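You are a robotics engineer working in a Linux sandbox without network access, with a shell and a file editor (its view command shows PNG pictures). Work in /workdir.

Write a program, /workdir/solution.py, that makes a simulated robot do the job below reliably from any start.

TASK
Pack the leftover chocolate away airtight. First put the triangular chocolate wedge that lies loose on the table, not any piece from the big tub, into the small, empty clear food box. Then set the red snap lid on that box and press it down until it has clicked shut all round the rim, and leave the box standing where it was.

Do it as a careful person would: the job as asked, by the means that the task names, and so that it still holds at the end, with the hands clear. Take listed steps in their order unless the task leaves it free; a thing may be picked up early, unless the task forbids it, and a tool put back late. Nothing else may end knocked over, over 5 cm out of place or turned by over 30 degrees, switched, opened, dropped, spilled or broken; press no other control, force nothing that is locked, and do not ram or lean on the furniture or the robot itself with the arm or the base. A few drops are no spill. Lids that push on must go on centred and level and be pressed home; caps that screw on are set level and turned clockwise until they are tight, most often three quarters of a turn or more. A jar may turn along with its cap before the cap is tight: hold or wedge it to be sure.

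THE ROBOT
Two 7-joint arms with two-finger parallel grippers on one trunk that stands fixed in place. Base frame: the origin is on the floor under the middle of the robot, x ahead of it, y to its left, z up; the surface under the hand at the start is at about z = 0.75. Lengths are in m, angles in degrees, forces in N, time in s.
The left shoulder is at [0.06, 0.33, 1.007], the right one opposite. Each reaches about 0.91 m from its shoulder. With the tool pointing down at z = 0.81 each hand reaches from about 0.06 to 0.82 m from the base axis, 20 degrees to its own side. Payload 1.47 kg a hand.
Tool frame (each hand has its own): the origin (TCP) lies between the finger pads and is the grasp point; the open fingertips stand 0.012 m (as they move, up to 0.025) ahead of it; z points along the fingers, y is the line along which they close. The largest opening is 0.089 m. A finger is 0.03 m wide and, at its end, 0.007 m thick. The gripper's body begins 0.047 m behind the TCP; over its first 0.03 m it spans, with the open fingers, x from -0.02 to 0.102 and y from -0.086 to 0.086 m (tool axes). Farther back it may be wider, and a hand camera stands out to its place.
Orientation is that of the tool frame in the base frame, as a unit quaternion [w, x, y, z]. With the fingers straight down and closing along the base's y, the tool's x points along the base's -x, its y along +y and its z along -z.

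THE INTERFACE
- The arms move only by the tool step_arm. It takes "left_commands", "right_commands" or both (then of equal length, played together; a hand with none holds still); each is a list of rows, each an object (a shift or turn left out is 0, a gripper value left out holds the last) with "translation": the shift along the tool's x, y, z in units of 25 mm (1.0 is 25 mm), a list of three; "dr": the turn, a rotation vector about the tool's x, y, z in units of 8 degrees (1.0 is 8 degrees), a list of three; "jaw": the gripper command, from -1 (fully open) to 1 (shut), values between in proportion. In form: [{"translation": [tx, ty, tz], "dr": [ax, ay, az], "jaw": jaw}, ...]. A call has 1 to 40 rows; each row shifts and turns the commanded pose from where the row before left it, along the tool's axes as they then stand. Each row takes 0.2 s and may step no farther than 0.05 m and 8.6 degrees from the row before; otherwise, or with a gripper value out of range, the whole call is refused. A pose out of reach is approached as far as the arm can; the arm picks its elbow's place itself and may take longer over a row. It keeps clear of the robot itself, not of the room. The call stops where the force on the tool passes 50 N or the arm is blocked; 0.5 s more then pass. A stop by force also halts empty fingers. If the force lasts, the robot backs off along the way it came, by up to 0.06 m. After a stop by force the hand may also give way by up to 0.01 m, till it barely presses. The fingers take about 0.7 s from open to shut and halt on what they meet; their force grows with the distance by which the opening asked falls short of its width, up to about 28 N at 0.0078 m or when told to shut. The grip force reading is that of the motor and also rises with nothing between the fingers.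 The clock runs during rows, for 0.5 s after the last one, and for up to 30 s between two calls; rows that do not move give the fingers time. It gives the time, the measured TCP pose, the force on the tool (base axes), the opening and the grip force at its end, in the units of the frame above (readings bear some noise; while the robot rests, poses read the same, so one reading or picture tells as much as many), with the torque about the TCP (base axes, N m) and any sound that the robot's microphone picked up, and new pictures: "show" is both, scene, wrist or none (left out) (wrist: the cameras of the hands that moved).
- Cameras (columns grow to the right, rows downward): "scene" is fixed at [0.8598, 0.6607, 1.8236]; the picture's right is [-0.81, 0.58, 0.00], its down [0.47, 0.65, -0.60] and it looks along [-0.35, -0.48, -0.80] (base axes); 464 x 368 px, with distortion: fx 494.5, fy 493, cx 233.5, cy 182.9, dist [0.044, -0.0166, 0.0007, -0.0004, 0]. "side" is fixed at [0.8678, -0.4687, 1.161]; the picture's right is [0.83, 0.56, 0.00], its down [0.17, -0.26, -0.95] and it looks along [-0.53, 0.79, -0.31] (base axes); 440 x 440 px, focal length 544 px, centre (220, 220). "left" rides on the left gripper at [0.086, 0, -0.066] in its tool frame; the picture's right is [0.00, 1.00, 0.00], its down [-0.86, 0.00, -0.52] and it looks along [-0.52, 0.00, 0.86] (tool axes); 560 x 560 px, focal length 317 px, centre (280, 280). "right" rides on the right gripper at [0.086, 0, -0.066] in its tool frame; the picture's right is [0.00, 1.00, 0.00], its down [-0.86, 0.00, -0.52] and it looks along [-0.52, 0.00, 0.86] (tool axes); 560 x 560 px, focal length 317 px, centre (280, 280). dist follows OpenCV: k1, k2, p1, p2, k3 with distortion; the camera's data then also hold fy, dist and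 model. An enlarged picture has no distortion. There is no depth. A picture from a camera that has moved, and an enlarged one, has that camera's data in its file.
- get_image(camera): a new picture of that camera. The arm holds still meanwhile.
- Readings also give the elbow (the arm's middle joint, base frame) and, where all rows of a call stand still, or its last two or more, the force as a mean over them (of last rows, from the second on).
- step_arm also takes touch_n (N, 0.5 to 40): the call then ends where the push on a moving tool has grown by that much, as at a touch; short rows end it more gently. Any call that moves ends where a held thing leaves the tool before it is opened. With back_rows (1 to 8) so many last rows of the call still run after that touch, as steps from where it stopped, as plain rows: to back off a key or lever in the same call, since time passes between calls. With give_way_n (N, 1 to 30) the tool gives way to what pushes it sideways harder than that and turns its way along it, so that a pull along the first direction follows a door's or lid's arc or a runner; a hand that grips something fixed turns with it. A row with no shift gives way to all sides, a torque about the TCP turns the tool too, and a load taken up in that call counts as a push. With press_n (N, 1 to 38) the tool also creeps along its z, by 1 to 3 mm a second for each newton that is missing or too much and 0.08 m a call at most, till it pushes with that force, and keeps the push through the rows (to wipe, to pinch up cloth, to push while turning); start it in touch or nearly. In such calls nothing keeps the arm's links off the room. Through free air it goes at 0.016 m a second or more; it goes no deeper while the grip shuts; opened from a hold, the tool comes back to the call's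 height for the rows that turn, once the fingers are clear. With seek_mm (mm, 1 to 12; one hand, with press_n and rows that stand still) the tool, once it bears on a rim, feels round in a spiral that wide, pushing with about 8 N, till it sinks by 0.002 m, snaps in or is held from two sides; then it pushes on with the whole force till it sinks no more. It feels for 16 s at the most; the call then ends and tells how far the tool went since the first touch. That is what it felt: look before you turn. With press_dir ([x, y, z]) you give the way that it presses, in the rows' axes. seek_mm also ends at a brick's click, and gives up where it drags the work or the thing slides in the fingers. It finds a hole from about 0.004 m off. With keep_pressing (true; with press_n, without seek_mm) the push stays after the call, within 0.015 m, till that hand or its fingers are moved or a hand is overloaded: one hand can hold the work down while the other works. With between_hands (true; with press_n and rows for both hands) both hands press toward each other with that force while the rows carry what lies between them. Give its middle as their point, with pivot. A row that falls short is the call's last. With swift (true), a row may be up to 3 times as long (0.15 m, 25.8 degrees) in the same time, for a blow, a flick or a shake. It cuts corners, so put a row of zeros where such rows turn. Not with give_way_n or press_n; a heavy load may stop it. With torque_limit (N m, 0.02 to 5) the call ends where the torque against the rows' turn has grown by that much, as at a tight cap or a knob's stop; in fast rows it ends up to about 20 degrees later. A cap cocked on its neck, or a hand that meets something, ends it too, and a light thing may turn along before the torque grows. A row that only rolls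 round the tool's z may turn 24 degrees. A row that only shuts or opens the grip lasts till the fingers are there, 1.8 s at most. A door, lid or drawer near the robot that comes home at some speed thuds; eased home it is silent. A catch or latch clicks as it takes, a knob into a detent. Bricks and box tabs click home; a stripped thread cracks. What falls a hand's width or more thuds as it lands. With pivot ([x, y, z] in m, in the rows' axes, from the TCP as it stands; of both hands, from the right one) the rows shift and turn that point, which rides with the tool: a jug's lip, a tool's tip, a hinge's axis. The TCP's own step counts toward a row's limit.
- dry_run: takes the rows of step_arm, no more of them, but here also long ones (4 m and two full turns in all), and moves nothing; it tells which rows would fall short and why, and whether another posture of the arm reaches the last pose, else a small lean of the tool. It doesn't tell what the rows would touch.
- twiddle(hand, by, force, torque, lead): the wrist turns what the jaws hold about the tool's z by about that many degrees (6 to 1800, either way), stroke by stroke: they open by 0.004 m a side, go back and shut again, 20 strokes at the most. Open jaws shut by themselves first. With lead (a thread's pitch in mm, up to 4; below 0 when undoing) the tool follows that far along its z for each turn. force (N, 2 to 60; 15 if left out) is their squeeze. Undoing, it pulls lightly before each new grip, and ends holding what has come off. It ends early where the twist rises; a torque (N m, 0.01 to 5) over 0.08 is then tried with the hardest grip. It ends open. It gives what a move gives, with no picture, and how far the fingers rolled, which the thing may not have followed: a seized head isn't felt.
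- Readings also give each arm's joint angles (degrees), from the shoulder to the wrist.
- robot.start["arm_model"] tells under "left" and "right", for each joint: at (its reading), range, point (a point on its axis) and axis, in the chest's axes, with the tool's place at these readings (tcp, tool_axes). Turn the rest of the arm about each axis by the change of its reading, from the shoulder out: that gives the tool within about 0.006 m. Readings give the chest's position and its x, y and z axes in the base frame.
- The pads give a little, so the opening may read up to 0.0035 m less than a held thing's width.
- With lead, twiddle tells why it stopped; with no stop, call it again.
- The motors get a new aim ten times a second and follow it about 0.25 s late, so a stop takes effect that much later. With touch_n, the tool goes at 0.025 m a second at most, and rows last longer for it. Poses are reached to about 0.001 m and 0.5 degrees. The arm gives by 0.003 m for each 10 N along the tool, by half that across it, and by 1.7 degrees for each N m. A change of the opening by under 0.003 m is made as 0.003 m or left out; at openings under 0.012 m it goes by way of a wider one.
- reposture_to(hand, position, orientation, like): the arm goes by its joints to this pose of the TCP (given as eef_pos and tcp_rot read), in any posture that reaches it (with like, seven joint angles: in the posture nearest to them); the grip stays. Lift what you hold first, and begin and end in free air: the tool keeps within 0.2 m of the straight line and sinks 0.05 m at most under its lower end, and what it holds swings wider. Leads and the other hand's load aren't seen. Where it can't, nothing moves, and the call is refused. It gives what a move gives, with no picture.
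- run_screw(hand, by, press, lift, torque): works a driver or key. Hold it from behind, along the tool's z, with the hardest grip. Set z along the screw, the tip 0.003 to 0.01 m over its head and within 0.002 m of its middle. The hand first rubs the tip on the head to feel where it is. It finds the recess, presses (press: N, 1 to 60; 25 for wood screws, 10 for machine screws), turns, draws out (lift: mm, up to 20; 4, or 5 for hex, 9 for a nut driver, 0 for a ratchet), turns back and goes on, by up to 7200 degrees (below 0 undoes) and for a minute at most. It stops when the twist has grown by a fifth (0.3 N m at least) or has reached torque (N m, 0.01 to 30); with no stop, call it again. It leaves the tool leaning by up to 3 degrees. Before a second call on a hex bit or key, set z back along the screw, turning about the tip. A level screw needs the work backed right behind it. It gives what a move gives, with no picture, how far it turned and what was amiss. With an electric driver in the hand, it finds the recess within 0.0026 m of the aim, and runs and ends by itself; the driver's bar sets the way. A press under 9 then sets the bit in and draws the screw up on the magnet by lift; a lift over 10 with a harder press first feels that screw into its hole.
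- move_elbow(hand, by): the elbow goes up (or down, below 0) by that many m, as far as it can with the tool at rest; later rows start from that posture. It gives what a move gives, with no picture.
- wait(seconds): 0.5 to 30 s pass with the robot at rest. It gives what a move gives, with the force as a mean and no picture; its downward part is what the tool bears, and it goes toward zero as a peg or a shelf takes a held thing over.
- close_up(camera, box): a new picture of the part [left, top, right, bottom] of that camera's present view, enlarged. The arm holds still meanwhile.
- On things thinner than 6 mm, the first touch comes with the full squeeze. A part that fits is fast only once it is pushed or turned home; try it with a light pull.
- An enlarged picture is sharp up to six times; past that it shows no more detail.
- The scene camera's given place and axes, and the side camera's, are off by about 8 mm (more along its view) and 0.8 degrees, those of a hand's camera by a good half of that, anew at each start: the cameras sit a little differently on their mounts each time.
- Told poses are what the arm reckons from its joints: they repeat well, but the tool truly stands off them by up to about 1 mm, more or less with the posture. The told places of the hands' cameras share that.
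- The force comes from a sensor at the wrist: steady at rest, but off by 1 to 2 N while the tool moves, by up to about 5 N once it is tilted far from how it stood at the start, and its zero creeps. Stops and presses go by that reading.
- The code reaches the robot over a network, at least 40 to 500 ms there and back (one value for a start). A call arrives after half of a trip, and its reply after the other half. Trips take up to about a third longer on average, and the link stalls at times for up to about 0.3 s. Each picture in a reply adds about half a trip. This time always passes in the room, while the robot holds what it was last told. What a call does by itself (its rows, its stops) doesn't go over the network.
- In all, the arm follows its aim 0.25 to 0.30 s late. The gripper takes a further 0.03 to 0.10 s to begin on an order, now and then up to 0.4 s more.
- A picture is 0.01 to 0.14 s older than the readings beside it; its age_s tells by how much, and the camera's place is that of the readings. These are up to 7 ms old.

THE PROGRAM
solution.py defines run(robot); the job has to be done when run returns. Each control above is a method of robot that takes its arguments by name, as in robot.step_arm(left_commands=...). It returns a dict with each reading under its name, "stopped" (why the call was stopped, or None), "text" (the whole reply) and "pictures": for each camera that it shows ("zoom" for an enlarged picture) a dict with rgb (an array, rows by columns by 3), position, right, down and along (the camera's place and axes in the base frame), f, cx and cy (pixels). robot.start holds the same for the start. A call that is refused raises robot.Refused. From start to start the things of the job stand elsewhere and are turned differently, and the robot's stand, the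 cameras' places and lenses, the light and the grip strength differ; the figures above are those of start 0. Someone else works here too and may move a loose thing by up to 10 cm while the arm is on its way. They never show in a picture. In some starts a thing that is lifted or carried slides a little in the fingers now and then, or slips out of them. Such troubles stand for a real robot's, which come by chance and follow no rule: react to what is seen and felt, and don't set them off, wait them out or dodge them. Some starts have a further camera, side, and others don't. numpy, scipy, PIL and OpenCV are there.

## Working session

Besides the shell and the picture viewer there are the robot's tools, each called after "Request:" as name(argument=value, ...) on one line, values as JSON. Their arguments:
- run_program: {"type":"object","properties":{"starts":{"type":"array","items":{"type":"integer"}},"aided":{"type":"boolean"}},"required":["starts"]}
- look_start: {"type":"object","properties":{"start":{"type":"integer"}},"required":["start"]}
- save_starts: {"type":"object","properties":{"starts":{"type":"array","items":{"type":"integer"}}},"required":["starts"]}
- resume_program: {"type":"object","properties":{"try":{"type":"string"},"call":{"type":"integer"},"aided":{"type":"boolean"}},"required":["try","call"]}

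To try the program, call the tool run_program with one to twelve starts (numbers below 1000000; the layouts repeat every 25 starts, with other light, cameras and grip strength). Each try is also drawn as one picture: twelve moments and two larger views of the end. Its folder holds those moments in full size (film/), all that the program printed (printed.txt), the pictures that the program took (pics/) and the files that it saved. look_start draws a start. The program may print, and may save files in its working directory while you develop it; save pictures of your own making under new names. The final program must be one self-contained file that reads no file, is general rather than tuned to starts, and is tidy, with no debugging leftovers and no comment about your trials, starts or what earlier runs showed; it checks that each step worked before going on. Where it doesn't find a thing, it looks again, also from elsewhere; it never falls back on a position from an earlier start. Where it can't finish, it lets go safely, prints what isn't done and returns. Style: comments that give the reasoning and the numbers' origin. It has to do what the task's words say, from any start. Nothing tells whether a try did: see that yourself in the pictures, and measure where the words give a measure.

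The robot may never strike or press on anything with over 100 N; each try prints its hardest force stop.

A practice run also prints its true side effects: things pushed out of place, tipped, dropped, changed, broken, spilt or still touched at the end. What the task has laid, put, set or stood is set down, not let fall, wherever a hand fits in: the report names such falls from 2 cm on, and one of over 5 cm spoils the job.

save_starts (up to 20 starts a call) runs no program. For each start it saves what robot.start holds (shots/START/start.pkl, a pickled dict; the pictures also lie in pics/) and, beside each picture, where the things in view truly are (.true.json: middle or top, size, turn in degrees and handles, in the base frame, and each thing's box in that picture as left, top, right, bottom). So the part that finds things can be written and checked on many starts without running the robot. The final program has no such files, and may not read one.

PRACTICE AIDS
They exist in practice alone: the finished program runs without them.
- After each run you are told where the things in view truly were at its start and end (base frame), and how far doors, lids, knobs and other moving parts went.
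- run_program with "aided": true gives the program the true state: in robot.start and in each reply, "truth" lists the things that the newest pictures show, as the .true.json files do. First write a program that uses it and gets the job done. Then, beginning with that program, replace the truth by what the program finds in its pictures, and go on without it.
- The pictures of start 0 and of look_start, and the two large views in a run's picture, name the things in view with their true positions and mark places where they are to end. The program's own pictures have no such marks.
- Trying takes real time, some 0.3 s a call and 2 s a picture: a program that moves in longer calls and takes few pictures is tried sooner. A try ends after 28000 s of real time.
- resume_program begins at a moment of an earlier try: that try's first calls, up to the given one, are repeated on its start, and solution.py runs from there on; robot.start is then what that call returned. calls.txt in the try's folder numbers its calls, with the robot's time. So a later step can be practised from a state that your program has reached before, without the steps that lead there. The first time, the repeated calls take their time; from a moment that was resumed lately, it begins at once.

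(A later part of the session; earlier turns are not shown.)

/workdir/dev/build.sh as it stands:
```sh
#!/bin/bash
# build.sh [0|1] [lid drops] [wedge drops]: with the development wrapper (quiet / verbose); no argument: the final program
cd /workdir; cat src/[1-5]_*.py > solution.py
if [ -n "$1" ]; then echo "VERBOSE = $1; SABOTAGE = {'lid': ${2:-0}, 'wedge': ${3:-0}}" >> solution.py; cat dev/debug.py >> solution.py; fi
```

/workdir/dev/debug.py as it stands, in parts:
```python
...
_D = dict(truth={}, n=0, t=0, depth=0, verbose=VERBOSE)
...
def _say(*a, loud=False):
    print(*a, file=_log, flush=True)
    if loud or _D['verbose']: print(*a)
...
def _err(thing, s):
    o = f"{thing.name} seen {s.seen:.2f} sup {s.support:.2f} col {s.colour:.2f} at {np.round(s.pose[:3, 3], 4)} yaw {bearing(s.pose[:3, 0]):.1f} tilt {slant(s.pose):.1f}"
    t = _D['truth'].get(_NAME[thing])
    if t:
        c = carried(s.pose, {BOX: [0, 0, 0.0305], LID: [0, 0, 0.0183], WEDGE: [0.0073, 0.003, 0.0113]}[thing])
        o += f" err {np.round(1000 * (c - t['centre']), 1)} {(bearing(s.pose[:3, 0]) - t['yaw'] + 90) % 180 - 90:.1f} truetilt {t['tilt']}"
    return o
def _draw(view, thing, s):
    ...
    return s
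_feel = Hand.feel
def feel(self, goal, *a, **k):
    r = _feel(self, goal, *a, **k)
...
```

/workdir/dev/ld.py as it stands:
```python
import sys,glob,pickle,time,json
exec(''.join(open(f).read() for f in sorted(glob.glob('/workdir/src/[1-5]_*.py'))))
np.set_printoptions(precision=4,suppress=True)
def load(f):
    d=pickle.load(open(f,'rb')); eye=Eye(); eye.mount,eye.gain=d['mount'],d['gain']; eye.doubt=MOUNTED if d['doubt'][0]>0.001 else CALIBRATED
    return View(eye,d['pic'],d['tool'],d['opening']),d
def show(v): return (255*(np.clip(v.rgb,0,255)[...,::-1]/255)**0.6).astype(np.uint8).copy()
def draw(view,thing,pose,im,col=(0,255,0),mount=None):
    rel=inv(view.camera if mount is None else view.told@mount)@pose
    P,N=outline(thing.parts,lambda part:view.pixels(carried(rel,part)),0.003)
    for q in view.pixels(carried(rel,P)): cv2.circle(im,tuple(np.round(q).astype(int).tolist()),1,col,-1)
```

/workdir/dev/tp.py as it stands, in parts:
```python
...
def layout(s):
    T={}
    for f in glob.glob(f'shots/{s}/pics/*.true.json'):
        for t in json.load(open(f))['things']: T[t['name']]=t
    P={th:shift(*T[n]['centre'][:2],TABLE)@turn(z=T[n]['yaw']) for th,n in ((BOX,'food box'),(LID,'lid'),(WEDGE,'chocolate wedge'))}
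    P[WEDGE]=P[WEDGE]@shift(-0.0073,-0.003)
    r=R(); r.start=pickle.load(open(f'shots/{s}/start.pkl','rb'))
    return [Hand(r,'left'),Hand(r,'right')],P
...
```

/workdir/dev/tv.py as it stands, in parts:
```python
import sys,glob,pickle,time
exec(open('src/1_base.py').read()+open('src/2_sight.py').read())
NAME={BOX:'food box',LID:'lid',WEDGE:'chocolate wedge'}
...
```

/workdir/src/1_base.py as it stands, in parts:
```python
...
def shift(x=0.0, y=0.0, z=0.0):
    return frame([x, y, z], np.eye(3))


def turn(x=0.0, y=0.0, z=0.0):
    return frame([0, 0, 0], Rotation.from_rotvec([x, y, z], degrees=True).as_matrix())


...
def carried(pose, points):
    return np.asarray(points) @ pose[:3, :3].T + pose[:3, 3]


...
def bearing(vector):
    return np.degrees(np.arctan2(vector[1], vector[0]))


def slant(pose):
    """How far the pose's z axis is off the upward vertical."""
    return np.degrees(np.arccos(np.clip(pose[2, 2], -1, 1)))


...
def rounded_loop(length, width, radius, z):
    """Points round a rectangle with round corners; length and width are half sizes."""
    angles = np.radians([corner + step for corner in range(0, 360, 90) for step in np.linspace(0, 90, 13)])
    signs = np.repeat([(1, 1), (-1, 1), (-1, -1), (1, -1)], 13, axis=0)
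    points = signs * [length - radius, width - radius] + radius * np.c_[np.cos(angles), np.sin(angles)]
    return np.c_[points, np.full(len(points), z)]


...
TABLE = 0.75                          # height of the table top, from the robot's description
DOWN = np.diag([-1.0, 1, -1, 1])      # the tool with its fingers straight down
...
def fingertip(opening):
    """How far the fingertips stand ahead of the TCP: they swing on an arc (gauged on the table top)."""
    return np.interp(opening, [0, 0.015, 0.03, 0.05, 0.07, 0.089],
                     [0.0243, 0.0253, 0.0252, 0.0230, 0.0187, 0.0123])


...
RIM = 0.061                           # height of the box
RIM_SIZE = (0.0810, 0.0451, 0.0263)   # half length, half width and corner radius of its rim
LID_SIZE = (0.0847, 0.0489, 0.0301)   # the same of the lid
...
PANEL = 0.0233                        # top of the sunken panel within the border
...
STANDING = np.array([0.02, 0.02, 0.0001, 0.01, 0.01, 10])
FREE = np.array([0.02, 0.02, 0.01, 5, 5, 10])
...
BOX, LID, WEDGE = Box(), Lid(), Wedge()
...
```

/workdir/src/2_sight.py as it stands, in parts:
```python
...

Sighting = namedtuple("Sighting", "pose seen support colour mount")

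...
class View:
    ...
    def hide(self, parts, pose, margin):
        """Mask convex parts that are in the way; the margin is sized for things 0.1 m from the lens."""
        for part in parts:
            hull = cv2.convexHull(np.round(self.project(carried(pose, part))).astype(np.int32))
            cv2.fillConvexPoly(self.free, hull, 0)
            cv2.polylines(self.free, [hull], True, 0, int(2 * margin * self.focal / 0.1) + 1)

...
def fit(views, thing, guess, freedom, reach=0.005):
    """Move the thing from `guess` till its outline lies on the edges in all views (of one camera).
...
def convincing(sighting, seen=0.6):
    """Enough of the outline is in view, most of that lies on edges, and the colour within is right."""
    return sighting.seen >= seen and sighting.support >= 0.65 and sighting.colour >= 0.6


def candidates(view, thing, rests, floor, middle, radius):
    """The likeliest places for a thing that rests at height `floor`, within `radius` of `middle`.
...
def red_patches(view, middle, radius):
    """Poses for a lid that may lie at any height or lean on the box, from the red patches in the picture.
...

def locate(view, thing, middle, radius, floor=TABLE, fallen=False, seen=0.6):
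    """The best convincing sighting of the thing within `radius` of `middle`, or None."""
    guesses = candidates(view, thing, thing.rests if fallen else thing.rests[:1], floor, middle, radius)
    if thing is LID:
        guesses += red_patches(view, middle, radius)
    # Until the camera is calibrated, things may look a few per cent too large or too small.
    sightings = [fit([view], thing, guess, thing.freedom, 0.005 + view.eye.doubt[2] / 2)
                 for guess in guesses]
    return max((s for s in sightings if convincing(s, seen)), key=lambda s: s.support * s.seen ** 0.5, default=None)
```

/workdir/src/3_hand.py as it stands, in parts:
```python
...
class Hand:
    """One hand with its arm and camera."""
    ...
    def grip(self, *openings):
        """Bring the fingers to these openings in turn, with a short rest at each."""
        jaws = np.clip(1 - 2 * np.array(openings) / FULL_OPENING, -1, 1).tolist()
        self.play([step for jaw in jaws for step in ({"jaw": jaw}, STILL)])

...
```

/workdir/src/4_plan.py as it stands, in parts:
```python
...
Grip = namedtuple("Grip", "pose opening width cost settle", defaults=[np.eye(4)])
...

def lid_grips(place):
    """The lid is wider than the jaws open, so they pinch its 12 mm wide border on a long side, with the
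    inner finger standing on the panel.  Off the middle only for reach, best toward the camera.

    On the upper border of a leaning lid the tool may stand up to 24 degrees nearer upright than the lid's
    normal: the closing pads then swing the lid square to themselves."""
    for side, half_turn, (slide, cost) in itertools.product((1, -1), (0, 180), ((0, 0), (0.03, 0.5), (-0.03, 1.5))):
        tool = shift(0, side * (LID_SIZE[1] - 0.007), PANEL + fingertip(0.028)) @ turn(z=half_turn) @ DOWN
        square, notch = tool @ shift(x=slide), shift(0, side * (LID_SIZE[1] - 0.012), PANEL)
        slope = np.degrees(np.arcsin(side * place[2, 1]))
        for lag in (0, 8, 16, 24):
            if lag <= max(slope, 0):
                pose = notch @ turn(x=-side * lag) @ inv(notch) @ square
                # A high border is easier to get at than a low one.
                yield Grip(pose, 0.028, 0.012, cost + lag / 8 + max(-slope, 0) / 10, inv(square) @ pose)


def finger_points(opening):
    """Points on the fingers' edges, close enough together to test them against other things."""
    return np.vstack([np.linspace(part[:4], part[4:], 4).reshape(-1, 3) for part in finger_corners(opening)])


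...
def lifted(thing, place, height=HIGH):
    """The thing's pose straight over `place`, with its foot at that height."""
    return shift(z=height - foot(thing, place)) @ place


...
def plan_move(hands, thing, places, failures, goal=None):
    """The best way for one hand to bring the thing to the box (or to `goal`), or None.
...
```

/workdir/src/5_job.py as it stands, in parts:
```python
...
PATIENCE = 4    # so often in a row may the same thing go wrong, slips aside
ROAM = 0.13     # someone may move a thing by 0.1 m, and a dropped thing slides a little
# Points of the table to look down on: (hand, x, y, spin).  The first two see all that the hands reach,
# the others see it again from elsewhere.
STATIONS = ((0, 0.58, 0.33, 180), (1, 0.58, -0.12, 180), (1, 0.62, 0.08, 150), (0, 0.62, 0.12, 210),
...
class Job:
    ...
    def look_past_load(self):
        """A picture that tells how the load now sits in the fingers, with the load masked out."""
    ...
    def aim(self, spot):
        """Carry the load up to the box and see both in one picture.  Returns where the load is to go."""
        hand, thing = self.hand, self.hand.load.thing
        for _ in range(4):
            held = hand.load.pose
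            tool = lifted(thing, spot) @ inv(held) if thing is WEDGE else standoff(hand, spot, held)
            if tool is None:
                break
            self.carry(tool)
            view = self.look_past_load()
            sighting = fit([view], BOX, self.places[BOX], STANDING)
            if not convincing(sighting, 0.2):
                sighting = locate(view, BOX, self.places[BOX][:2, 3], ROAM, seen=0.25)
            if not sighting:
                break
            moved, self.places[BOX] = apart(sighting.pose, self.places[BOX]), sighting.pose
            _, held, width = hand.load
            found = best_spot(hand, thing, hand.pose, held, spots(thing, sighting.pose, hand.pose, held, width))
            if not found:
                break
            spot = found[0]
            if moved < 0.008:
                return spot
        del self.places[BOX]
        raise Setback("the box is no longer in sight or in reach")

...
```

View /workdir/view/a.png

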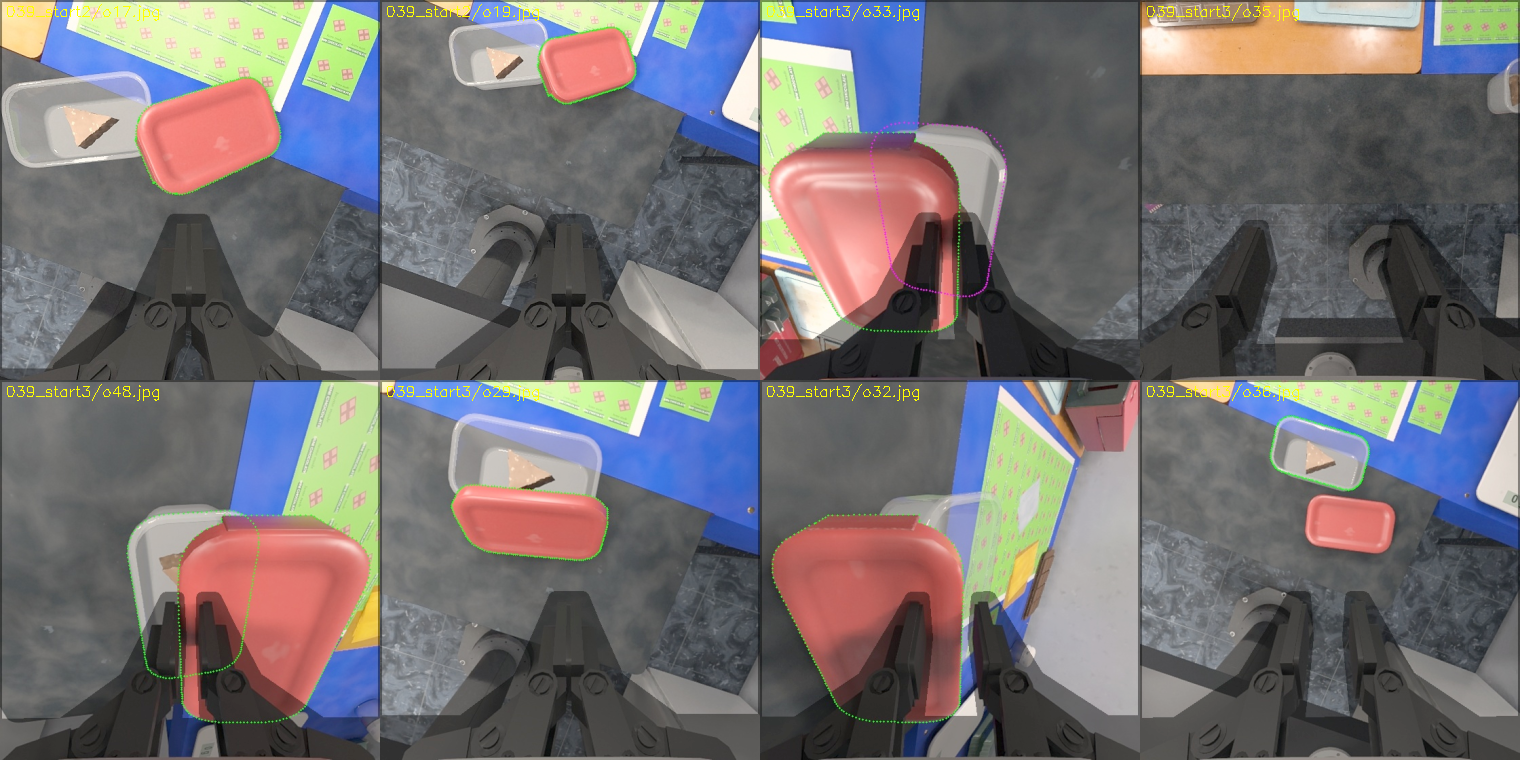

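```bash
cd /workdir; export OMP_NUM_THREADS=1 OPENBLAS_NUM_THREADS=1; cat > dev/tlean.py <<'EOF'
import sys; sys.argv=sys.argv[:1]+sys.argv[1:]
exec(open('dev/tp.py').read().split("if __name__")[0])
rng=np.random.default_rng(int(sys.argv[1]) if len(sys.argv)>1 else 0)
def leaning(box,src,spread):
    """lid leaning on the box, on the side toward src +- spread"""
    phi=bearing(src[:2,3]-box[:2,3])+rng.uniform(-spread,spread)
    rim=carried(box,rounded_loop(*RIM_SIZE,RIM))
    loc=(phi-bearing(box[:3,0]))%180
    kind='long' if (rng.random()<(0.85 if 35<loc<145 else 0.4)) else 'short'
    if kind=='long':
        R=turn(z=phi+90)@turn(x=rng.uniform(38,53))   # +y side up ; +y = toward the box
    else:
        R=turn(z=phi)@turn(y=rng.uniform(20,27))       # -x end up
    R=lifted(LID,R,TABLE)
    u=np.array([np.cos(np.radians(phi)),np.sin(np.radians(phi))]); side=np.array([-u[1],u[0]])*rng.uniform(-0.02,0.02)
    for d in np.arange(0.25,0,-0.002):
        p=shift(*(box[:2,3]+u*d+side))@R
        l=carried(inv(p),rim)
        if ((np.abs(l[:,0])<0.08)&(np.abs(l[:,1])<0.047)&(l[:,2]>0.010)).any(): break
    return p,kind,phi
if __name__=='__main__':
  stats={}
  for s in range(25):
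    H,P=layout(s); o=f'{s:2d} box {P[BOX][0,3]:.2f} {P[BOX][1,3]:.2f}'
    for k in range(6):
        p,kind,phi=leaning(P[BOX],P[LID],50 if k<4 else 180)
        Q={BOX:P[BOX],LID:p}
        t0=time.time(); pl=plan_move(H,LID,Q,[]); r='D'
        if not pl: pl=plan_move(H,LID,Q,[],P[LID]); r='S'
        if not pl: r='NONE'
        stats.setdefault((kind,k<4),[]).append(r)
        o+=f' | {kind[0]}{phi%360:3.0f} {r}'+(f'{pl.grip.cost:.1f}' if pl else '')
    print(o,flush=True)
  for k,v in stats.items(): print(k,{x:v.count(x) for x in set(v)})
EOF
time python dev/tlean.py
cat > /tmp/t.py <<'EOF'
exec(open('dev/ld.py').read())
v,d=load('runs/039_start3/v33.pkl')
held=d['load'][1]; s=fit([v],LID,d['tool']@held,FREE); v.hide(LID.parts,s.pose,0.002)
g=shift(0.7051,-0.055,TABLE)@turn(z=98.4)
for reach in (0.005,0.008,0.012,0.016):
    s=fit([v],BOX,g,STANDING,reach); print(reach,s.pose[:3,3],bearing(s.pose[:3,0]),s[1:4])
for c in candidates(v,BOX,BOX.rests,TABLE,g[:2,3],0.13):
    s=fit([v],BOX,c,STANDING,0.005); print(c[:2,3],bearing(c[:3,0]),s.pose[:3,3],bearing(s.pose[:3,0]),s[1:4])
print(d['truth']['food box'])
EOF
python /tmp/t.py
```

```text
 0 box 0.52 0.14 | l310 D0.0 | s327 D0.5 | s300 NONE | l332 D4.5 | l 67 D0.0 | l126 D0.0
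 1 box 0.59 0.23 | l283 D2.0 | l290 D2.0 | l235 D0.0 | s270 D0.0 | l297 D3.0 | s232 D0.0
 2 box 0.70 0.05 | l226 D0.0 | l305 NONE | l262 D0.0 | l258 D0.0 | l195 D0.0 | l219 D0.0
 3 box 0.71 -0.06 | s215 D0.0 | s233 D0.0 | s247 D0.0 | l213 D0.0 | s 83 D0.5 | s 47 NONE
 4 box 0.52 0.19 | s251 D0.0 | l285 D0.0 | s263 D0.0 | l241 D0.0 | l  6 D2.0 | l 81 D0.0
 5 box 0.52 0.15 | l278 D0.0 | l270 D0.0 | l256 D0.0 | l325 D2.0 | s 48 D0.0 | l313 D0.0
 6 box 0.55 0.09 | s260 D0.0 | l261 D0.0 | l227 D0.0 | l314 D1.0 | l226 D0.0 | l  9 D3.0
 7 box 0.52 0.04 | s301 D0.0 | l245 D0.0 | s280 D0.0 | l299 D0.0 | l341 D4.5 | s285 D0.0
 8 box 0.73 0.25 | l259 D1.5 | l207 D0.0 | l238 D0.0 | s264 D0.0 | s256 D0.0 | s 99 D0.0
 9 box 0.61 0.16 | l315 NONE | l319 NONE | l314 NONE | l295 D0.0 | s280 D0.0 | l168 D0.0
10 box 0.64 0.19 | s227 D0.0 | l290 S1.5 | l215 D0.0 | l308 NONE | l 35 NONE | l  7 NONE
11 box 0.66 0.26 | s254 D0.0 | l259 D0.0 | s232 D0.0 | l302 NONE | l269 D1.0 | s 39 NONE
12 box 0.45 0.04 | l305 D0.0 | s296 D0.0 | s261 D0.0 | l338 D0.0 | l323 D0.0 | l117 D0.0
13 box 0.46 0.28 | l308 D0.0 | l305 D0.0 | l289 D0.0 | l302 D0.0 | l233 D0.0 | l287 D0.0
14 box 0.49 0.03 | l309 D0.0 | s231 D0.0 | l291 D0.0 | s269 D0.0 | l312 D0.0 | s358 NONE
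15 box 0.53 0.21 | l317 D2.0 | l242 D0.0 | l333 D3.0 | l258 D0.0 | l135 D0.0 | l120 D0.0
16 box 0.67 0.13 | l301 NONE | l298 NONE | s285 S0.0 | l291 S1.5 | s159 D0.0 | s202 D0.0
17 box 0.62 0.20 | l231 D0.0 | l312 NONE | s292 NONE | l267 D0.0 | l292 D3.0 | l123 D0.0
18 box 0.68 0.09 | s264 D0.0 | l241 D0.0 | l264 D0.0 | s248 D0.0 | l157 D0.0 | l308 NONE
19 box 0.55 0.10 | l322 D3.0 | l318 D1.5 | l308 D0.0 | l279 D0.0 | l297 D0.0 | l 34 D2.0
20 box 0.51 0.12 | s266 D0.0 | l294 D0.0 | l292 D0.0 | l284 D0.0 | s304 NONE | s129 D0.0
21 box 0.57 0.18 | l227 D0.0 | s316 NONE | s309 D0.5 | s270 D0.0 | l202 D0.0 | l252 D0.0
22 box 0.62 0.16 | l298 S2.5 | l309 NONE | l269 D1.0 | l313 NONE | l356 NONE | s301 D0.0
23 box 0.53 0.04 | l227 D0.0 | l283 D0.0 | s259 D0.0 | l209 D0.0 | l357 NONE | l144 D0.0
24 box 0.59 0.13 | l329 NONE | l302 D0.0 | l310 D1.5 | l244 D0.0 | l 68 D0.0 | l  1 NONE
('long', True) {'NONE': 12, 'S': 3, 'D': 57}
('short', True) {'NONE': 3, 'S': 1, 'D': 24}
('long', False) {'NONE': 6, 'D': 29}
('short', False) {'NONE': 4, 'D': 11}
0.005 [ 0.7097 -0.0592  0.75  ] 97.1352524370638 (np.float64(0.34838709677419355), np.float64(0.5185185185185185), np.float32(0.5))
0.008 [ 0.7096 -0.0591  0.75  ] 97.31521995923394 (np.float64(0.34838709677419355), np.float64(0.5), np.float32(0.5))
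0.012 [ 0.7096 -0.0591  0.75  ] 97.34123486253688 (np.float64(0.34838709677419355), np.float64(0.5), np.float32(0.5))
0.016 [ 0.7096 -0.0591  0.75  ] 97.28305977272 (np.float64(0.34838709677419355), np.float64(0.5185185185185185), np.float32(0.5))
[ 0.6311 -0.111 ] 96.00000000000001 [ 0.6288 -0.1112  0.75  ] 95.09307786478247 (np.float64(0.632258064516129), np.float64(0.19387755102040816), np.float32(0.4387755))
[ 0.6291 -0.075 ] 92.0 [ 0.6256 -0.0748  0.75  ] 95.1042117822939 (np.float64(0.6), np.float64(0.23655913978494625), np.float32(0.53763443))
[ 0.6851 -0.153 ] 84.0 [ 0.6842 -0.152   0.75  ] 90.46901050141315 (np.float64(0.46405228758169936), np.float64(0.2676056338028169), np.float32(0.26760563))
[ 0.5931 -0.033 ] 76.0 [ 0.5929 -0.0329  0.75  ] 82.90659858911184 (np.float64(0.45161290322580644), np.float64(0.12857142857142856), np.float32(0.34285715))
[ 0.6131 -0.049 ] 112.0 [ 0.6108 -0.0521  0.75  ] 109.57360404243826 (np.float64(0.6516129032258065), np.float64(0.12871287128712872), np.float32(0.4950495))
{'name': 'food box', 'centre': [0.711, -0.055, 0.78], 'size': [0.162, 0.09, 0.061], 'yaw': -85.0, 'tilt': 0, 'foot_top_z': [0.75, 0.811]}
real	0m22.669s
user	0m22.481s
sys	0m0.105s
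```

```bash
cd /workdir; cat > /tmp/t.py <<'EOF'
exec(open('dev/ld.py').read())
v,d=load('runs/039_start3/v33.pkl')
held=d['load'][1]; s=fit([v],LID,d['tool']@held,FREE); v.hide(LID.parts,s.pose,0.002)
im=show(v); im2=im.copy()
g=shift(0.7094,-0.054,TABLE)@turn(z=95.3)
draw(v,BOX,g,im2)
s=fit([v],BOX,g,STANDING,0.005); print(s.pose[:3,3],bearing(s.pose[:3,0]),s[1:4])
draw(v,BOX,s.pose,im2,(255,0,255))
cv2.imwrite('view/a.png',np.hstack([cv2.resize(i[150:450,150:400],None,fx=3,fy=3,interpolation=cv2.INTER_CUBIC) for i in (im,im2)]))
EOF
python /tmp/t.py
```

```text
[ 0.7093 -0.0531  0.75  ] 95.09272723282218 (np.float64(0.2903225806451613), np.float64(0.8444444444444444), np.float32(0.9777778))
```

View /workdir/view/a.png

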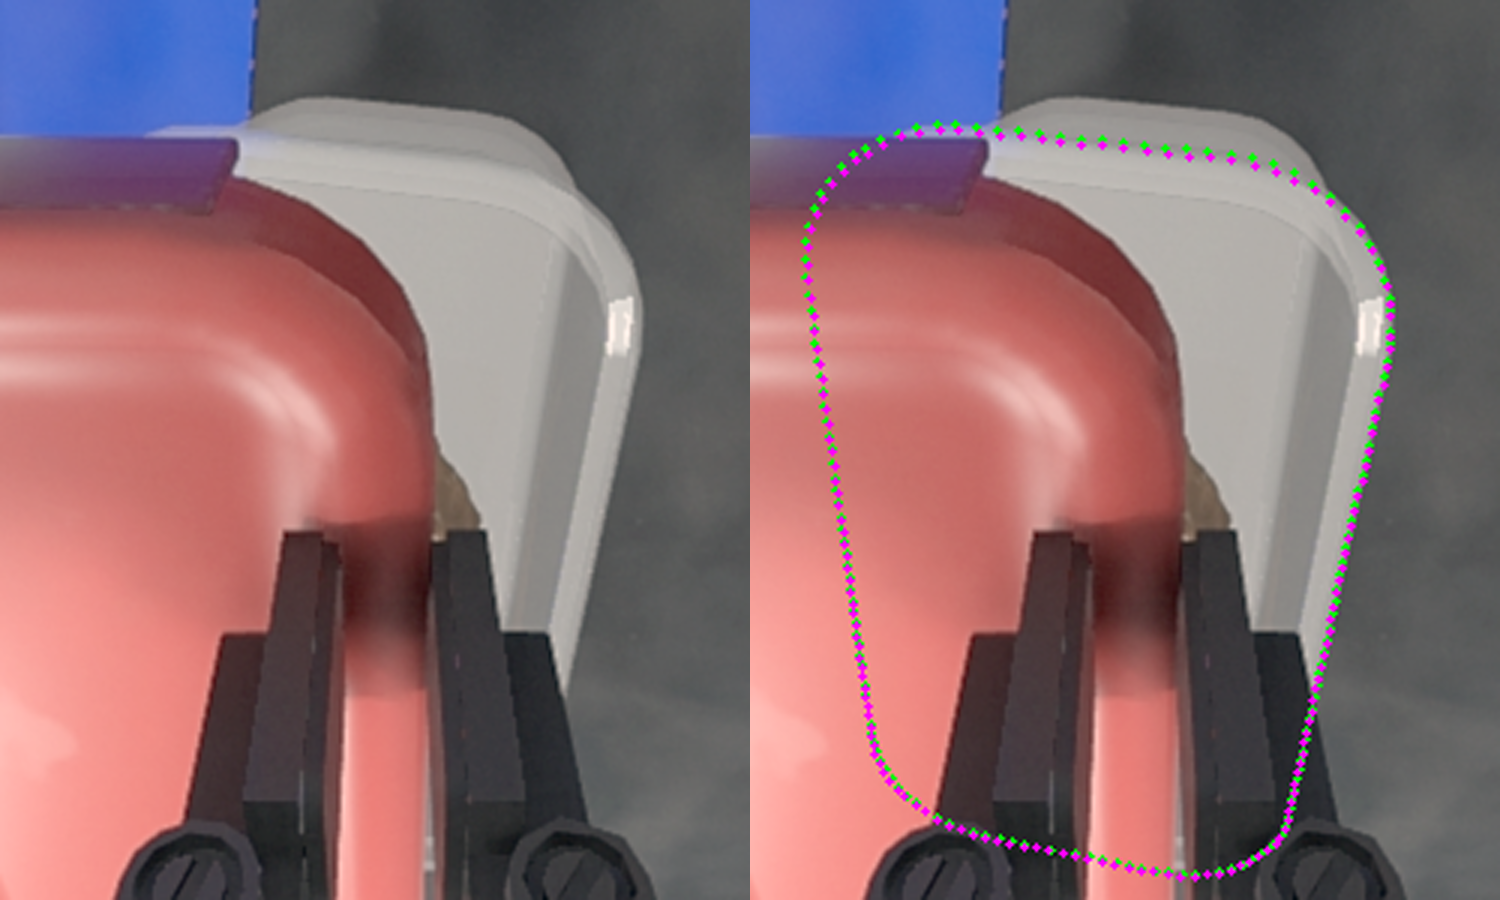

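```bash
cd /workdir; export OMP_NUM_THREADS=1 OPENBLAS_NUM_THREADS=1; cp -r src src_039; python - <<'EOF'
import re
p='src/4_plan.py'; s=open(p).read()
a=s.index('def lid_grips'); b=s.index('def finger_points')
s=s[:a]+'''def lid_grips(place):
    """The lid is wider than the jaws open, so they pinch its 12 mm wide border on a long side, with the
    inner finger standing on the panel.

    For reach alone they may pinch off the middle, best toward the camera, or pitch about the closing line
    and stand on a corner.  On the upper border of a leaning lid the tool may also lag behind the lid's
    slope by up to 24 degrees: the closing pads then swing the lid square to themselves."""
    slides, pitches = ((0, 0), (0.03, 0.5), (-0.03, 1.5)), (0, 8, -8, 16, -16, 24, -24)
    for side, half_turn, (slide, cost), pitch in itertools.product((1, -1), (0, 180), slides, pitches):
        square = (shift(0, side * (LID_SIZE[1] - 0.007), PANEL + 0.015 * np.sin(np.radians(abs(pitch))))
                  @ turn(z=half_turn) @ DOWN @ shift(x=slide) @ turn(y=pitch) @ shift(z=-fingertip(0.028)))
        notch, slope = shift(0, side * (LID_SIZE[1] - 0.012), PANEL), np.degrees(np.arcsin(side * place[2, 1]))
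        for lag in (0, 8, 16, 24):
            if lag <= max(slope, 0):
                pose = notch @ turn(x=-side * lag) @ inv(notch) @ square
                # A high border is easier to get at than a low one.
                yield Grip(pose, 0.028, 0.012, cost + lag / 8 + abs(pitch) / 4 + max(-slope, 0) / 10,
                           inv(square) @ pose)


'''+s[b:]
open(p,'w').write(s)
EOF
time python dev/tlean.py
```

```text
 0 box 0.52 0.14 | l310 D0.0 | s327 D0.5 | s300 D2.5 | l332 D4.5 | l 67 D0.0 | l126 D0.0
 1 box 0.59 0.23 | l283 D2.0 | l290 D2.0 | l235 D0.0 | s270 D0.0 | l297 D3.0 | s232 D0.0
 2 box 0.70 0.05 | l226 D0.0 | l305 D5.0 | l262 D0.0 | l258 D0.0 | l195 D0.0 | l219 D0.0
 3 box 0.71 -0.06 | s215 D0.0 | s233 D0.0 | s247 D0.0 | l213 D0.0 | s 83 D0.5 | s 47 NONE
 4 box 0.52 0.19 | s251 D0.0 | l285 D0.0 | s263 D0.0 | l241 D0.0 | l  6 D2.0 | l 81 D0.0
 5 box 0.52 0.15 | l278 D0.0 | l270 D0.0 | l256 D0.0 | l325 D2.0 | s 48 D0.0 | l313 D0.0
 6 box 0.55 0.09 | s260 D0.0 | l261 D0.0 | l227 D0.0 | l314 D1.0 | l226 D0.0 | l  9 D3.0
 7 box 0.52 0.04 | s301 D0.0 | l245 D0.0 | s280 D0.0 | l299 D0.0 | l341 D4.5 | s285 D0.0
 8 box 0.73 0.25 | l259 D1.5 | l207 D0.0 | l238 D0.0 | s264 D0.0 | s256 D0.0 | s 99 D0.0
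 9 box 0.61 0.16 | l315 D6.0 | l319 D5.5 | l314 D4.0 | l295 D0.0 | s280 D0.0 | l168 D0.0
10 box 0.64 0.19 | s227 D0.0 | l290 D3.5 | l215 D0.0 | l308 D5.5 | l 35 D5.5 | l  7 NONE
11 box 0.66 0.26 | s254 D0.0 | l259 D0.0 | s232 D0.0 | l302 D7.0 | l269 D1.0 | s 39 D4.0
12 box 0.45 0.04 | l305 D0.0 | s296 D0.0 | s261 D0.0 | l338 D0.0 | l323 D0.0 | l117 D0.0
13 box 0.46 0.28 | l308 D0.0 | l305 D0.0 | l289 D0.0 | l302 D0.0 | l233 D0.0 | l287 D0.0
14 box 0.49 0.03 | l309 D0.0 | s231 D0.0 | l291 D0.0 | s269 D0.0 | l312 D0.0 | s358 D4.5
15 box 0.53 0.21 | l317 D2.0 | l242 D0.0 | l333 D3.0 | l258 D0.0 | l135 D0.0 | l120 D0.0
16 box 0.67 0.13 | l301 D4.0 | l298 D4.0 | s285 D2.5 | l291 D4.0 | s159 D0.0 | s202 D0.0
17 box 0.62 0.20 | l231 D0.0 | l312 D7.5 | s292 D2.5 | l267 D0.0 | l292 D3.0 | l123 D0.0
18 box 0.68 0.09 | s264 D0.0 | l241 D0.0 | l264 D0.0 | s248 D0.0 | l157 D0.0 | l308 D6.0
19 box 0.55 0.10 | l322 D3.0 | l318 D1.5 | l308 D0.0 | l279 D0.0 | l297 D0.0 | l 34 D2.0
20 box 0.51 0.12 | s266 D0.0 | l294 D0.0 | l292 D0.0 | l284 D0.0 | s304 D4.5 | s129 D0.0
21 box 0.57 0.18 | l227 D0.0 | s316 D3.5 | s309 D0.5 | s270 D0.0 | l202 D0.0 | l252 D0.0
22 box 0.62 0.16 | l298 D9.0 | l309 D5.5 | l269 D1.0 | l313 NONE | l356 NONE | s301 D0.0
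23 box 0.53 0.04 | l227 D0.0 | l283 D0.0 | s259 D0.0 | l209 D0.0 | l357 D5.5 | l144 D0.0
24 box 0.59 0.13 | l329 D6.5 | l302 D0.0 | l310 D1.5 | l244 D0.0 | l 68 D0.0 | l  1 NONE
('long', True) {'D': 71, 'NONE': 1}
('short', True) {'D': 28}
('long', False) {'D': 32, 'NONE': 3}
('short', False) {'D': 14, 'NONE': 1}
real	0m56.705s
user	0m56.611s
sys	0m0.064s
```

```bash
cd /workdir; export OMP_NUM_THREADS=1 OPENBLAS_NUM_THREADS=1; python - <<'EOF'
p='src/2_sight.py'; s=open(p).read()
a=s.index('def locate(')
s=s[:a]+'''def best_fit(view, thing, guesses, seen):
    """The best convincing sighting that any of the guesses leads to, or None."""
    # Until the camera is calibrated, things may look a few per cent too large or too small.
    sightings = [fit([view], thing, guess, thing.freedom, 0.005 + view.eye.doubt[2] / 2) for guess in guesses]
    return max((s for s in sightings if convincing(s, seen)), key=lambda s: s.support * s.seen ** 0.5, default=None)


def locate(view, thing, middle, radius, floor=TABLE, fallen=False, seen=0.6):
    """Search for the thing within `radius` of `middle`."""
    guesses = candidates(view, thing, thing.rests if fallen else thing.rests[:1], floor, middle, radius)
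    if thing is LID:
        guesses += red_patches(view, middle, radius)
    return best_fit(view, thing, guesses, seen)


def follow(view, thing, place):
    """Find a mostly hidden thing again that was last seen at `place`.

    The fit is begun from all round that place, since a single one may stick at a stronger edge nearby."""
    steps = (0, 0.006, -0.006)
    return (best_fit(view, thing, [place @ shift(x, y) for x in steps for y in steps], 0.2)
            or locate(view, thing, place[:2, 3], ROAM, seen=0.25))
'''
s=s.replace('''Sighting = namedtuple(''','''ROAM = 0.13   # someone may move a thing by 0.1 m, and a dropped thing slides a little

Sighting = namedtuple(''')
open(p,'w').write(s)
p='src/5_job.py'; s=open(p).read()
s=s.replace('''ROAM = 0.13     # someone may move a thing by 0.1 m, and a dropped thing slides a little
''','')
s=s.replace('''            view = self.look_past_load()
            sighting = fit([view], BOX, self.places[BOX], STANDING)
            if not convincing(sighting, 0.2):
                sighting = locate(view, BOX, self.places[BOX][:2, 3], ROAM, seen=0.25)
''','''            sighting = follow(self.look_past_load(), BOX, self.places[BOX])
''')
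open(p,'w').write(s)
p='dev/debug.py'; s=open(p).read()
s=s.replace('''_feel = Hand.feel
''','''_follow = follow
def follow(view, thing, *a, **k):
    _D['depth'] += 1
    s = _follow(view, thing, *a, **k)
    _D['depth'] -= 1
    _say(f" v{view.n} follow", _err(thing, s) if s else thing.name + ' NONE'); _draw(view, thing, s)
    return s
_pm = plan_move
def plan_move(*a, **k):
    p = _pm(*a, **k)
    if p: _say(f" plan {p.hand.side} cost {p.grip.cost:.1f} tool tilt {180 - slant(p.grip.pose):.0f} at {np.round(p.grip.pose[:3, 3], 3)} relay {p.relay}")
    return p
_feel = Hand.feel
''',1)
open(p,'w').write(s)
EOF
cat > /tmp/t.py <<'EOF'
exec(open('dev/ld.py').read())
import os
n=0
for f in sorted(glob.glob('runs/03[3-9]_*/v*.pkl')):
    v,d=load(f)
    if not d['load'] or 'food box' not in d['truth']: continue
    th=LID if d['load'][0]=='lid' else WEDGE
    s=fit([v],th,d['tool']@d['load'][1],FREE)
    if th is LID and s.pose[2,3]<0.80: continue
    v.hide(th.parts,s.pose,0.002)
    t=d['truth']['food box']; out=[]
    rng=np.random.default_rng(n); n+=1
    for k in range(4):
        g=shift(*(np.array(t['centre'][:2])+rng.uniform(-0.008,0.008,2)*(k>0)),TABLE)@turn(z=t['yaw']+rng.uniform(-4,4)*(k>0))
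        t0=time.time(); s=follow(v,BOX,g)
        out.append(f"{np.round(1000*(s.pose[:2,3]-t['centre'][:2]),1)} {s.support:.2f}" if s else 'NONE')
    print(f[5:],th.name[0],*out,f'{time.time()-t0:.1f}')
EOF
python /tmp/t.py
```

```text
034_start2/v09.pkl w [-0.4 -0.6] 0.93 [-0.4 -0.6] 0.93 [-0.4 -0.6] 0.93 [-0.4 -0.6] 0.93 0.1
034_start2/v25.pkl l [ 0.1 -0.6] 1.00 [ 0.1 -0.6] 1.00 [ 0.1 -0.6] 1.00 [ 0.1 -0.6] 1.00 0.1
034_start3/v09.pkl w [0.7 0.1] 0.96 [0.7 0.1] 0.95 [0.7 0. ] 0.95 [0.7 0.1] 0.95 0.1
034_start4/v09.pkl w [ 0.2 -0.6] 0.95 [ 0.2 -0.6] 0.95 [ 0.2 -0.6] 0.95 [ 0.2 -0.6] 0.95 0.1
034_start4/v21.pkl l [0.7 0.9] 1.00 [0.7 0.9] 1.00 [0.7 0.9] 1.00 [0.7 0.9] 1.00 0.1
034_start6/v09.pkl w [-0.5  0. ] 0.93 [-0.5  0. ] 0.93 [-0.5  0. ] 0.93 [-0.5  0. ] 0.93 0.1
034_start6/v21.pkl l [ 0.7 -0.8] 0.97 [ 0.7 -0.8] 0.97 [ 0.7 -0.8] 0.97 [ 0.7 -0.8] 0.97 0.1
034_start7/v09.pkl w [-0.9 -0.2] 0.89 [-0.9 -0.2] 0.90 [-0.9 -0.2] 0.89 [-0.9 -0.2] 0.89 0.1
034_start7/v17.pkl l [-0.3  0.9] 1.00 [-0.3  0.9] 1.00 [-0.3  0.9] 1.00 [-0.3  0.9] 1.00 0.1
034_start9/v09.pkl w [-0.3 -0.3] 0.91 [-0.3 -0.3] 0.91 [-0.3 -0.3] 0.91 [-0.3 -0.3] 0.91 0.1
034_start9/v17.pkl l [1.4 0.8] 1.00 [1.4 0.8] 1.00 [1.4 0.8] 1.00 [1.4 0.8] 1.00 0.1
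039_start2/v09.pkl w [-0.2 -0.9] 0.96 [-0.2 -0.9] 0.97 [-0.2 -0.9] 0.96 [-0.2 -0.9] 0.97 0.1
039_start23/v09.pkl w [-0.   0.8] 0.83 [-0.   0.8] 0.85 [-0.   0.8] 0.83 [-0.   0.8] 0.83 0.1
039_start23/v17.pkl l [-1.9 -0.2] 1.00 [-1.9 -0.2] 1.00 [-1.9 -0.2] 1.00 [-1.9 -0.2] 1.00 0.1
039_start27/v09.pkl w [-0.3  1.1] 0.96 [-0.3  1.1] 0.96 [-0.3  1.1] 0.96 [-0.3  1.1] 0.96 0.1
039_start27/v17.pkl l [-1.5  0.6] 0.91 [-1.5  0.6] 0.91 [-1.4  0.6] 0.91 [-1.5  0.6] 0.91 0.1
039_start3/v09.pkl w [0.9 0.1] 0.94 [0.9 0.1] 0.94 [0.9 0.1] 0.95 [0.9 0.1] 0.94 0.1
039_start3/v33.pkl l [-1.7  1.9] 0.84 [-1.7  1.9] 0.84 [-1.7  1.9] 0.84 [-1.7  1.9] 0.84 0.1
039_start3/v48.pkl l [-2.1  1. ] 1.00 [-2.1  1. ] 1.00 [-2.1  1. ] 1.00 [-2.1  1. ] 1.00 0.1
039_start4/v09.pkl w [ 0.4 -0.5] 0.92 [ 0.4 -0.5] 0.92 [ 0.4 -0.5] 0.92 [ 0.4 -0.5] 0.92 0.1
039_start4/v18.pkl l [ 0.5 -0.8] 0.93 [ 0.5 -0.8] 0.93 [ 0.5 -0.8] 0.93 [ 0.5 -0.8] 0.93 0.1
039_start6/v09.pkl w [-0.9 -0.3] 0.89 [-0.9 -0.3] 0.89 [-0.8 -0.3] 0.91 [-0.9 -0.3] 0.89 0.1
039_start6/v25.pkl l [-0.6  1. ] 1.00 [-0.6  1. ] 1.00 [-0.6  1. ] 1.00 [-0.6  1. ] 1.00 0.1
```

```bash
cd /workdir; dev/build.sh 0; cat >> solution.py <<'EOF'
_lg = lid_grips
def lid_grips(place):
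    G = list(_lg(place))
    if slant(place) < 5 and _D.get('slips', 0) == 0:
        return [g for g in G if abs(180 - slant(g.pose) - 24) < 1]
    return G
EOF
python -c "exec(open('solution.py').read())" && rm -f log.txt
```

```text
(no output)
```

Request:
run_program(starts=[0,5], aided=true)

```text
start 0: the program ran to its end; ended at 223 s after 109 calls; force stops 0; side effects: none; picture: runs/040_start0/film.png
truly, at the start (base frame, m): chocolate wedge middle [0.698, 0.156, 0.761], turned 20.0 degrees; food box middle [0.519, 0.143, 0.78], turned -170.0 degrees; lid middle [0.6, -0.023, 0.768], turned -90.0 degrees
truly, at the end (base frame, m): chocolate wedge middle [0.531, 0.147, 0.765], turned 84.0 degrees; food box middle [0.522, 0.141, 0.78], turned -171.0 degrees
truly, parts that move: cartridge lever slides from 0 (shut) to 34 (open) mm: 34 at the start, 34 to 34 on the way, 34 at the end; gas knob turns from 0 (shut) to 170 (open) degrees: 0 at the start, 0 to 0 on the way, 0 at the end; cartridge cover turns from 0 (shut) to 100 (open) degrees: -0 at the start, -0 to -0 on the way, -0 at the end; kitchen scale tare button slides from 0 (shut) to 2 (open) mm: -0 at the start, -0 to -0 on the way, -0 at the end
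  SETBACK t=112.5 v13 the grip on the lid is wrong
Done: the wedge is in the box and the lid has clicked shut.
end t=223.2 pictures 24 lid [0.522, 0.141, 0.809] 9.0

start 5: the program ran to its end; ended at 176 s after 94 calls; force stops 0; side effects: none; picture: runs/040_start5/film.png
truly, at the start (base frame, m): chocolate wedge middle [0.697, 0.175, 0.761], turned 101.0 degrees; food box middle [0.516, 0.154, 0.78], turned -151.0 degrees; lid middle [0.6, -0.037, 0.768], turned -90.0 degrees
truly, at the end (base frame, m): chocolate wedge middle [0.524, 0.16, 0.765], turned 104.0 degrees; food box middle [0.519, 0.153, 0.78], turned -151.0 degrees
Done: the wedge is in the box and the lid has clicked shut.
end t=176.3 pictures 20 lid [0.519, 0.153, 0.809] 29.0
```

```bash
cd /workdir; for s in 0 5; do grep -v "^     mv" runs/040_start$s/log.txt | cut -c1-170 | sed -n '/take.*lid/,/press/p'; echo; done; grep -B12 -A2 "SETBACK" runs/040_start0/log.txt | cut -c1-170
```

```text
take t=89.0 left lid
 plan left cost 6.0 tool tilt 24 at [0.01  0.042 0.052] relay False
 v11 locate lid seen 1.00 sup 1.00 col 1.00 at [ 0.5993 -0.0234  0.7506] yaw 90.3 tilt 0.1 err [-0.7 -0.4  0.9] 0.3 truetilt 0
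 plan left cost 6.0 tool tilt 24 at [-0.01   0.042  0.052] relay False
  feel False t=100.6 z 0.8444 short 0.3 F [0.1, -0.1, 0.2] w 0.028
 v12 confirm lid seen 0.92 sup 1.00 col 0.95 at [ 0.599  -0.0227  0.7494] yaw 90.3 tilt 0.5 err [-1.1  0.5 -0.3] 0.3 truetilt 0 
  feel False t=103.7 z 0.8075 short -0.7 F [0.3, 0.0, 0.1] w 0.028
  feel False t=106.6 z 0.8007 short 1.7 F [0.1, -0.2, 2.1] w 0.028
 v13 confirm lid seen 0.72 sup 0.93 col 0.86 at [ 0.6    -0.0226  0.7515] yaw 90.2 tilt 2.5 err [-0.8  0.6  1.8] 0.2 truetilt 0 
  SETBACK t=112.5 v13 the grip on the lid is wrong
 v14 locate lid seen 0.93 sup 1.00 col 1.00 at [ 0.603  -0.0231  0.7505] yaw 90.3 tilt 0.5 err [-1.1 -0.1  0.8] 0.3 truetilt 0
take t=118.4 left lid
 plan left cost 6.0 tool tilt 24 at [0.01  0.042 0.052] relay False
 v15 locate lid seen 0.93 sup 1.00 col 1.00 at [ 0.6031 -0.023   0.7509] yaw 90.3 tilt 0.2 err [-1.  -0.   1.2] 0.3 truetilt 0
 plan left cost 6.0 tool tilt 24 at [0.01  0.042 0.052] relay False
  feel False t=127.6 z 0.8445 short 0.2 F [0.5, 0.3, 0.3] w 0.028
 v16 confirm lid seen 0.86 sup 1.00 col 1.00 at [ 0.6026 -0.0214  0.7495] yaw 90.3 tilt 0.6 err [-1.3  1.8 -0.2] 0.3 truetilt 0 
  feel False t=130.7 z 0.8080 short -0.4 F [0.3, 0.4, 0.0] w 0.028
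  feel True t=135.2 z 0.8013 short 2.0 F [0.0, 0.3, 0.9] w 0.028
 v17 confirm lid seen 0.74 sup 1.00 col 1.00 at [ 0.6024 -0.021   0.7488] yaw 90.3 tilt 0.5 err [-0.6  2.2 -0.9] 0.3 truetilt 0 
 v18 look_past lid seen 0.60 sup 1.00 col 1.00 at [0.5147 0.1771 0.8312] yaw -170.9 tilt 10.5 err [-1.5 -0.2 -1.8] 0.1 truetilt 11 
 v18 follow box seen 0.27 sup 1.00 col 1.00 at [0.5178 0.1426 0.75  ] yaw 10.1 tilt 0.0 err [-1.2 -0.4  0.5] 0.1 truetilt 0
  feel False t=153.0 z 0.8577 short 0.7 F [0.2, 0.7, 0.1] w 0.012
  feel False t=155.1 z 0.8519 short 0.9 F [0.2, 0.3, 0.0] w 0.012
  feel False t=156.5 z 0.8507 short -0.3 F [0.6, 0.1, -0.2] w 0.012
  feel False t=159.0 z 0.8505 short 0.5 F [0.4, 0.3, -0.1] w 0.012
  feel True t=163.0 z 0.8440 short 1.0 F [0.8, 0.7, 0.8] w 0.012
 v19 look_past lid seen 0.58 sup 1.00 col 1.00 at [0.5178 0.1425 0.7911] yaw -170.0 tilt 0.7 err [-1.3 -0.7 -1.6] -0.0 truetilt 0 
let_go t=163.0 left
 v20 locate lid seen 0.92 sup 1.00 col 1.00 at [0.519  0.1424 0.7929] yaw 10.1 tilt 1.0 err [-0.1 -0.4  0.2] 0.1 truetilt 0
press t=171.6 left 0 18

take t=77.6 left lid
 plan left cost 6.1 tool tilt 24 at [0.01  0.042 0.052] relay False
 v11 locate lid seen 1.00 sup 1.00 col 1.00 at [ 0.6009 -0.0368  0.7506] yaw 90.2 tilt 0.3 err [0.9 0.2 0.9] 0.2 truetilt 0
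 plan left cost 6.0 tool tilt 24 at [0.01  0.042 0.052] relay False
  feel False t=87.9 z 0.8439 short -0.1 F [1.2, 1.0, 0.0] w 0.0276
 v12 confirm lid seen 0.88 sup 1.00 col 1.00 at [ 0.6002 -0.0362  0.7497] yaw 90.2 tilt 0.4 err [0.3 0.9 0. ] 0.2 truetilt 0 
  feel False t=90.7 z 0.8087 short 0.0 F [1.2, 1.0, -0.3] w 0.0276
  feel True t=94.5 z 0.8021 short 2.6 F [0.8, 1.1, 0.3] w 0.0276
 v13 confirm lid seen 0.78 sup 1.00 col 1.00 at [ 0.6005 -0.037   0.7496] yaw 90.2 tilt 0.5 err [ 0.6  1.1 -0.1] 0.2 truetilt 0 
 v14 look_past lid seen 0.69 sup 1.00 col 0.98 at [0.503  0.1865 0.8313] yaw -152.7 tilt 11.6 err [-0.1 -0.2 -0.7] 0.3 truetilt 12 
 v14 follow box seen 0.27 sup 1.00 col 1.00 at [0.5162 0.154  0.75  ] yaw 29.3 tilt 0.0 err [0.2 0.  0.5] 0.3 truetilt 0
  feel False t=112.8 z 0.8559 short 0.6 F [-0.5, -0.8, -0.9] w 0.012
  feel False t=114.6 z 0.8494 short 0.1 F [0.0, -0.6, -0.9] w 0.012
  feel False t=115.8 z 0.8496 short 0.3 F [0.4, -0.8, -0.4] w 0.012
  feel False t=118.2 z 0.8484 short 0.0 F [0.0, -0.3, -1.3] w 0.012
  feel True t=121.2 z 0.8445 short 3.1 F [-0.4, -0.4, -0.2] w 0.012
 v15 look_past lid seen 0.68 sup 1.00 col 0.90 at [0.5162 0.1545 0.7932] yaw -150.8 tilt 0.3 err [ 0.3  0.4 -0.5] 0.2 truetilt 1 
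let_go t=121.2 left
 v16 locate lid seen 0.94 sup 1.00 col 1.00 at [0.5164 0.1546 0.7926] yaw 29.3 tilt 1.2 err [ 0.3  0.9 -0.1] 0.3 truetilt 0
press t=129.2 left 0 18

     mv 15 d [ -1.7 -54.2 -80.1] off [ 0.  -0.2 -0.5] [-0.1  -0.08  0.26]  at [ 0.5572 -0.0524  0.8803] w 0.028 t 97.9
     mv 10 d [  0.4   0.8 -35.9] off [ 0.2  0.3 -0.2] [0.36 0.15 0.31]  at [ 0.5576 -0.0516  0.8444] w 0.028 t 100.6
  feel False t=100.6 z 0.8444 short 0.3 F [0.1, -0.1, 0.2] w 0.028
 v12 confirm lid seen 0.92 sup 1.00 col 0.95 at [ 0.599  -0.0227  0.7494] yaw 90.3 tilt 0.5 err [-1.1  0.5 -0.3] 0.3 truetilt 0 
     mv 10 d [ -1.7  16.3 -36.9] off [-1.   0.8 -0.8] [ 0.27  0.11 -0.09]  at [ 0.5559 -0.0353  0.8075] w 0.028 t 103.7
  feel False t=103.7 z 0.8075 short -0.7 F [0.3, 0.0, 0.1] w 0.028
     mv 10 d [ 1.6  2.4 -6.8] off [-0.4 -0.5  0.9] [ 0.02 -0.03 -0.02]  at [ 0.5575 -0.0329  0.8007] w 0.028 t 106.6
  feel False t=106.6 z 0.8007 short 1.7 F [0.1, -0.2, 2.1] w 0.028
     mv 2 d [-0.1  0.1 -0.1] off [-0.5 -0.  -0.1] [0.1  0.05 0.  ]  at [ 0.5574 -0.0328  0.8006] w 0.028 t 107.8
 v13 confirm lid seen 0.72 sup 0.93 col 0.86 at [ 0.6    -0.0226  0.7515] yaw 90.2 tilt 2.5 err [-0.8  0.6  1.8] 0.2 truetilt 0 
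     mv 10 d [ 0.1 -0.1 -0.3] off [-0.4 -0.1 -0.4] [ 0.35  0.15 -0.06]  at [ 0.5575 -0.0329  0.8003] w 0.0 t 111.2
     mv 2 d [ 0.  -0.2  0.5] off [-0.4 -0.3  0.1] [ 0.35  0.15 -0.06]  at [ 0.5575 -0.0331  0.8008] w 0.028 t 112.5
  SETBACK t=112.5 v13 the grip on the lid is wrong
     mv 8 d [-0.5  0.1 78.9] off [-0.7 -0.7 -0.2] [ 0.35  0.15 -0.06]  at [ 0.557  -0.033   0.8797] w 0.028 t 114.9
     mv 14 d [-2.2 41.1 83.8] off [ 0.2 -0.1 -0.5] [0.29 0.2  0.26]  at [0.5548 0.0081 0.9635] w 0.028 t 118.4
```

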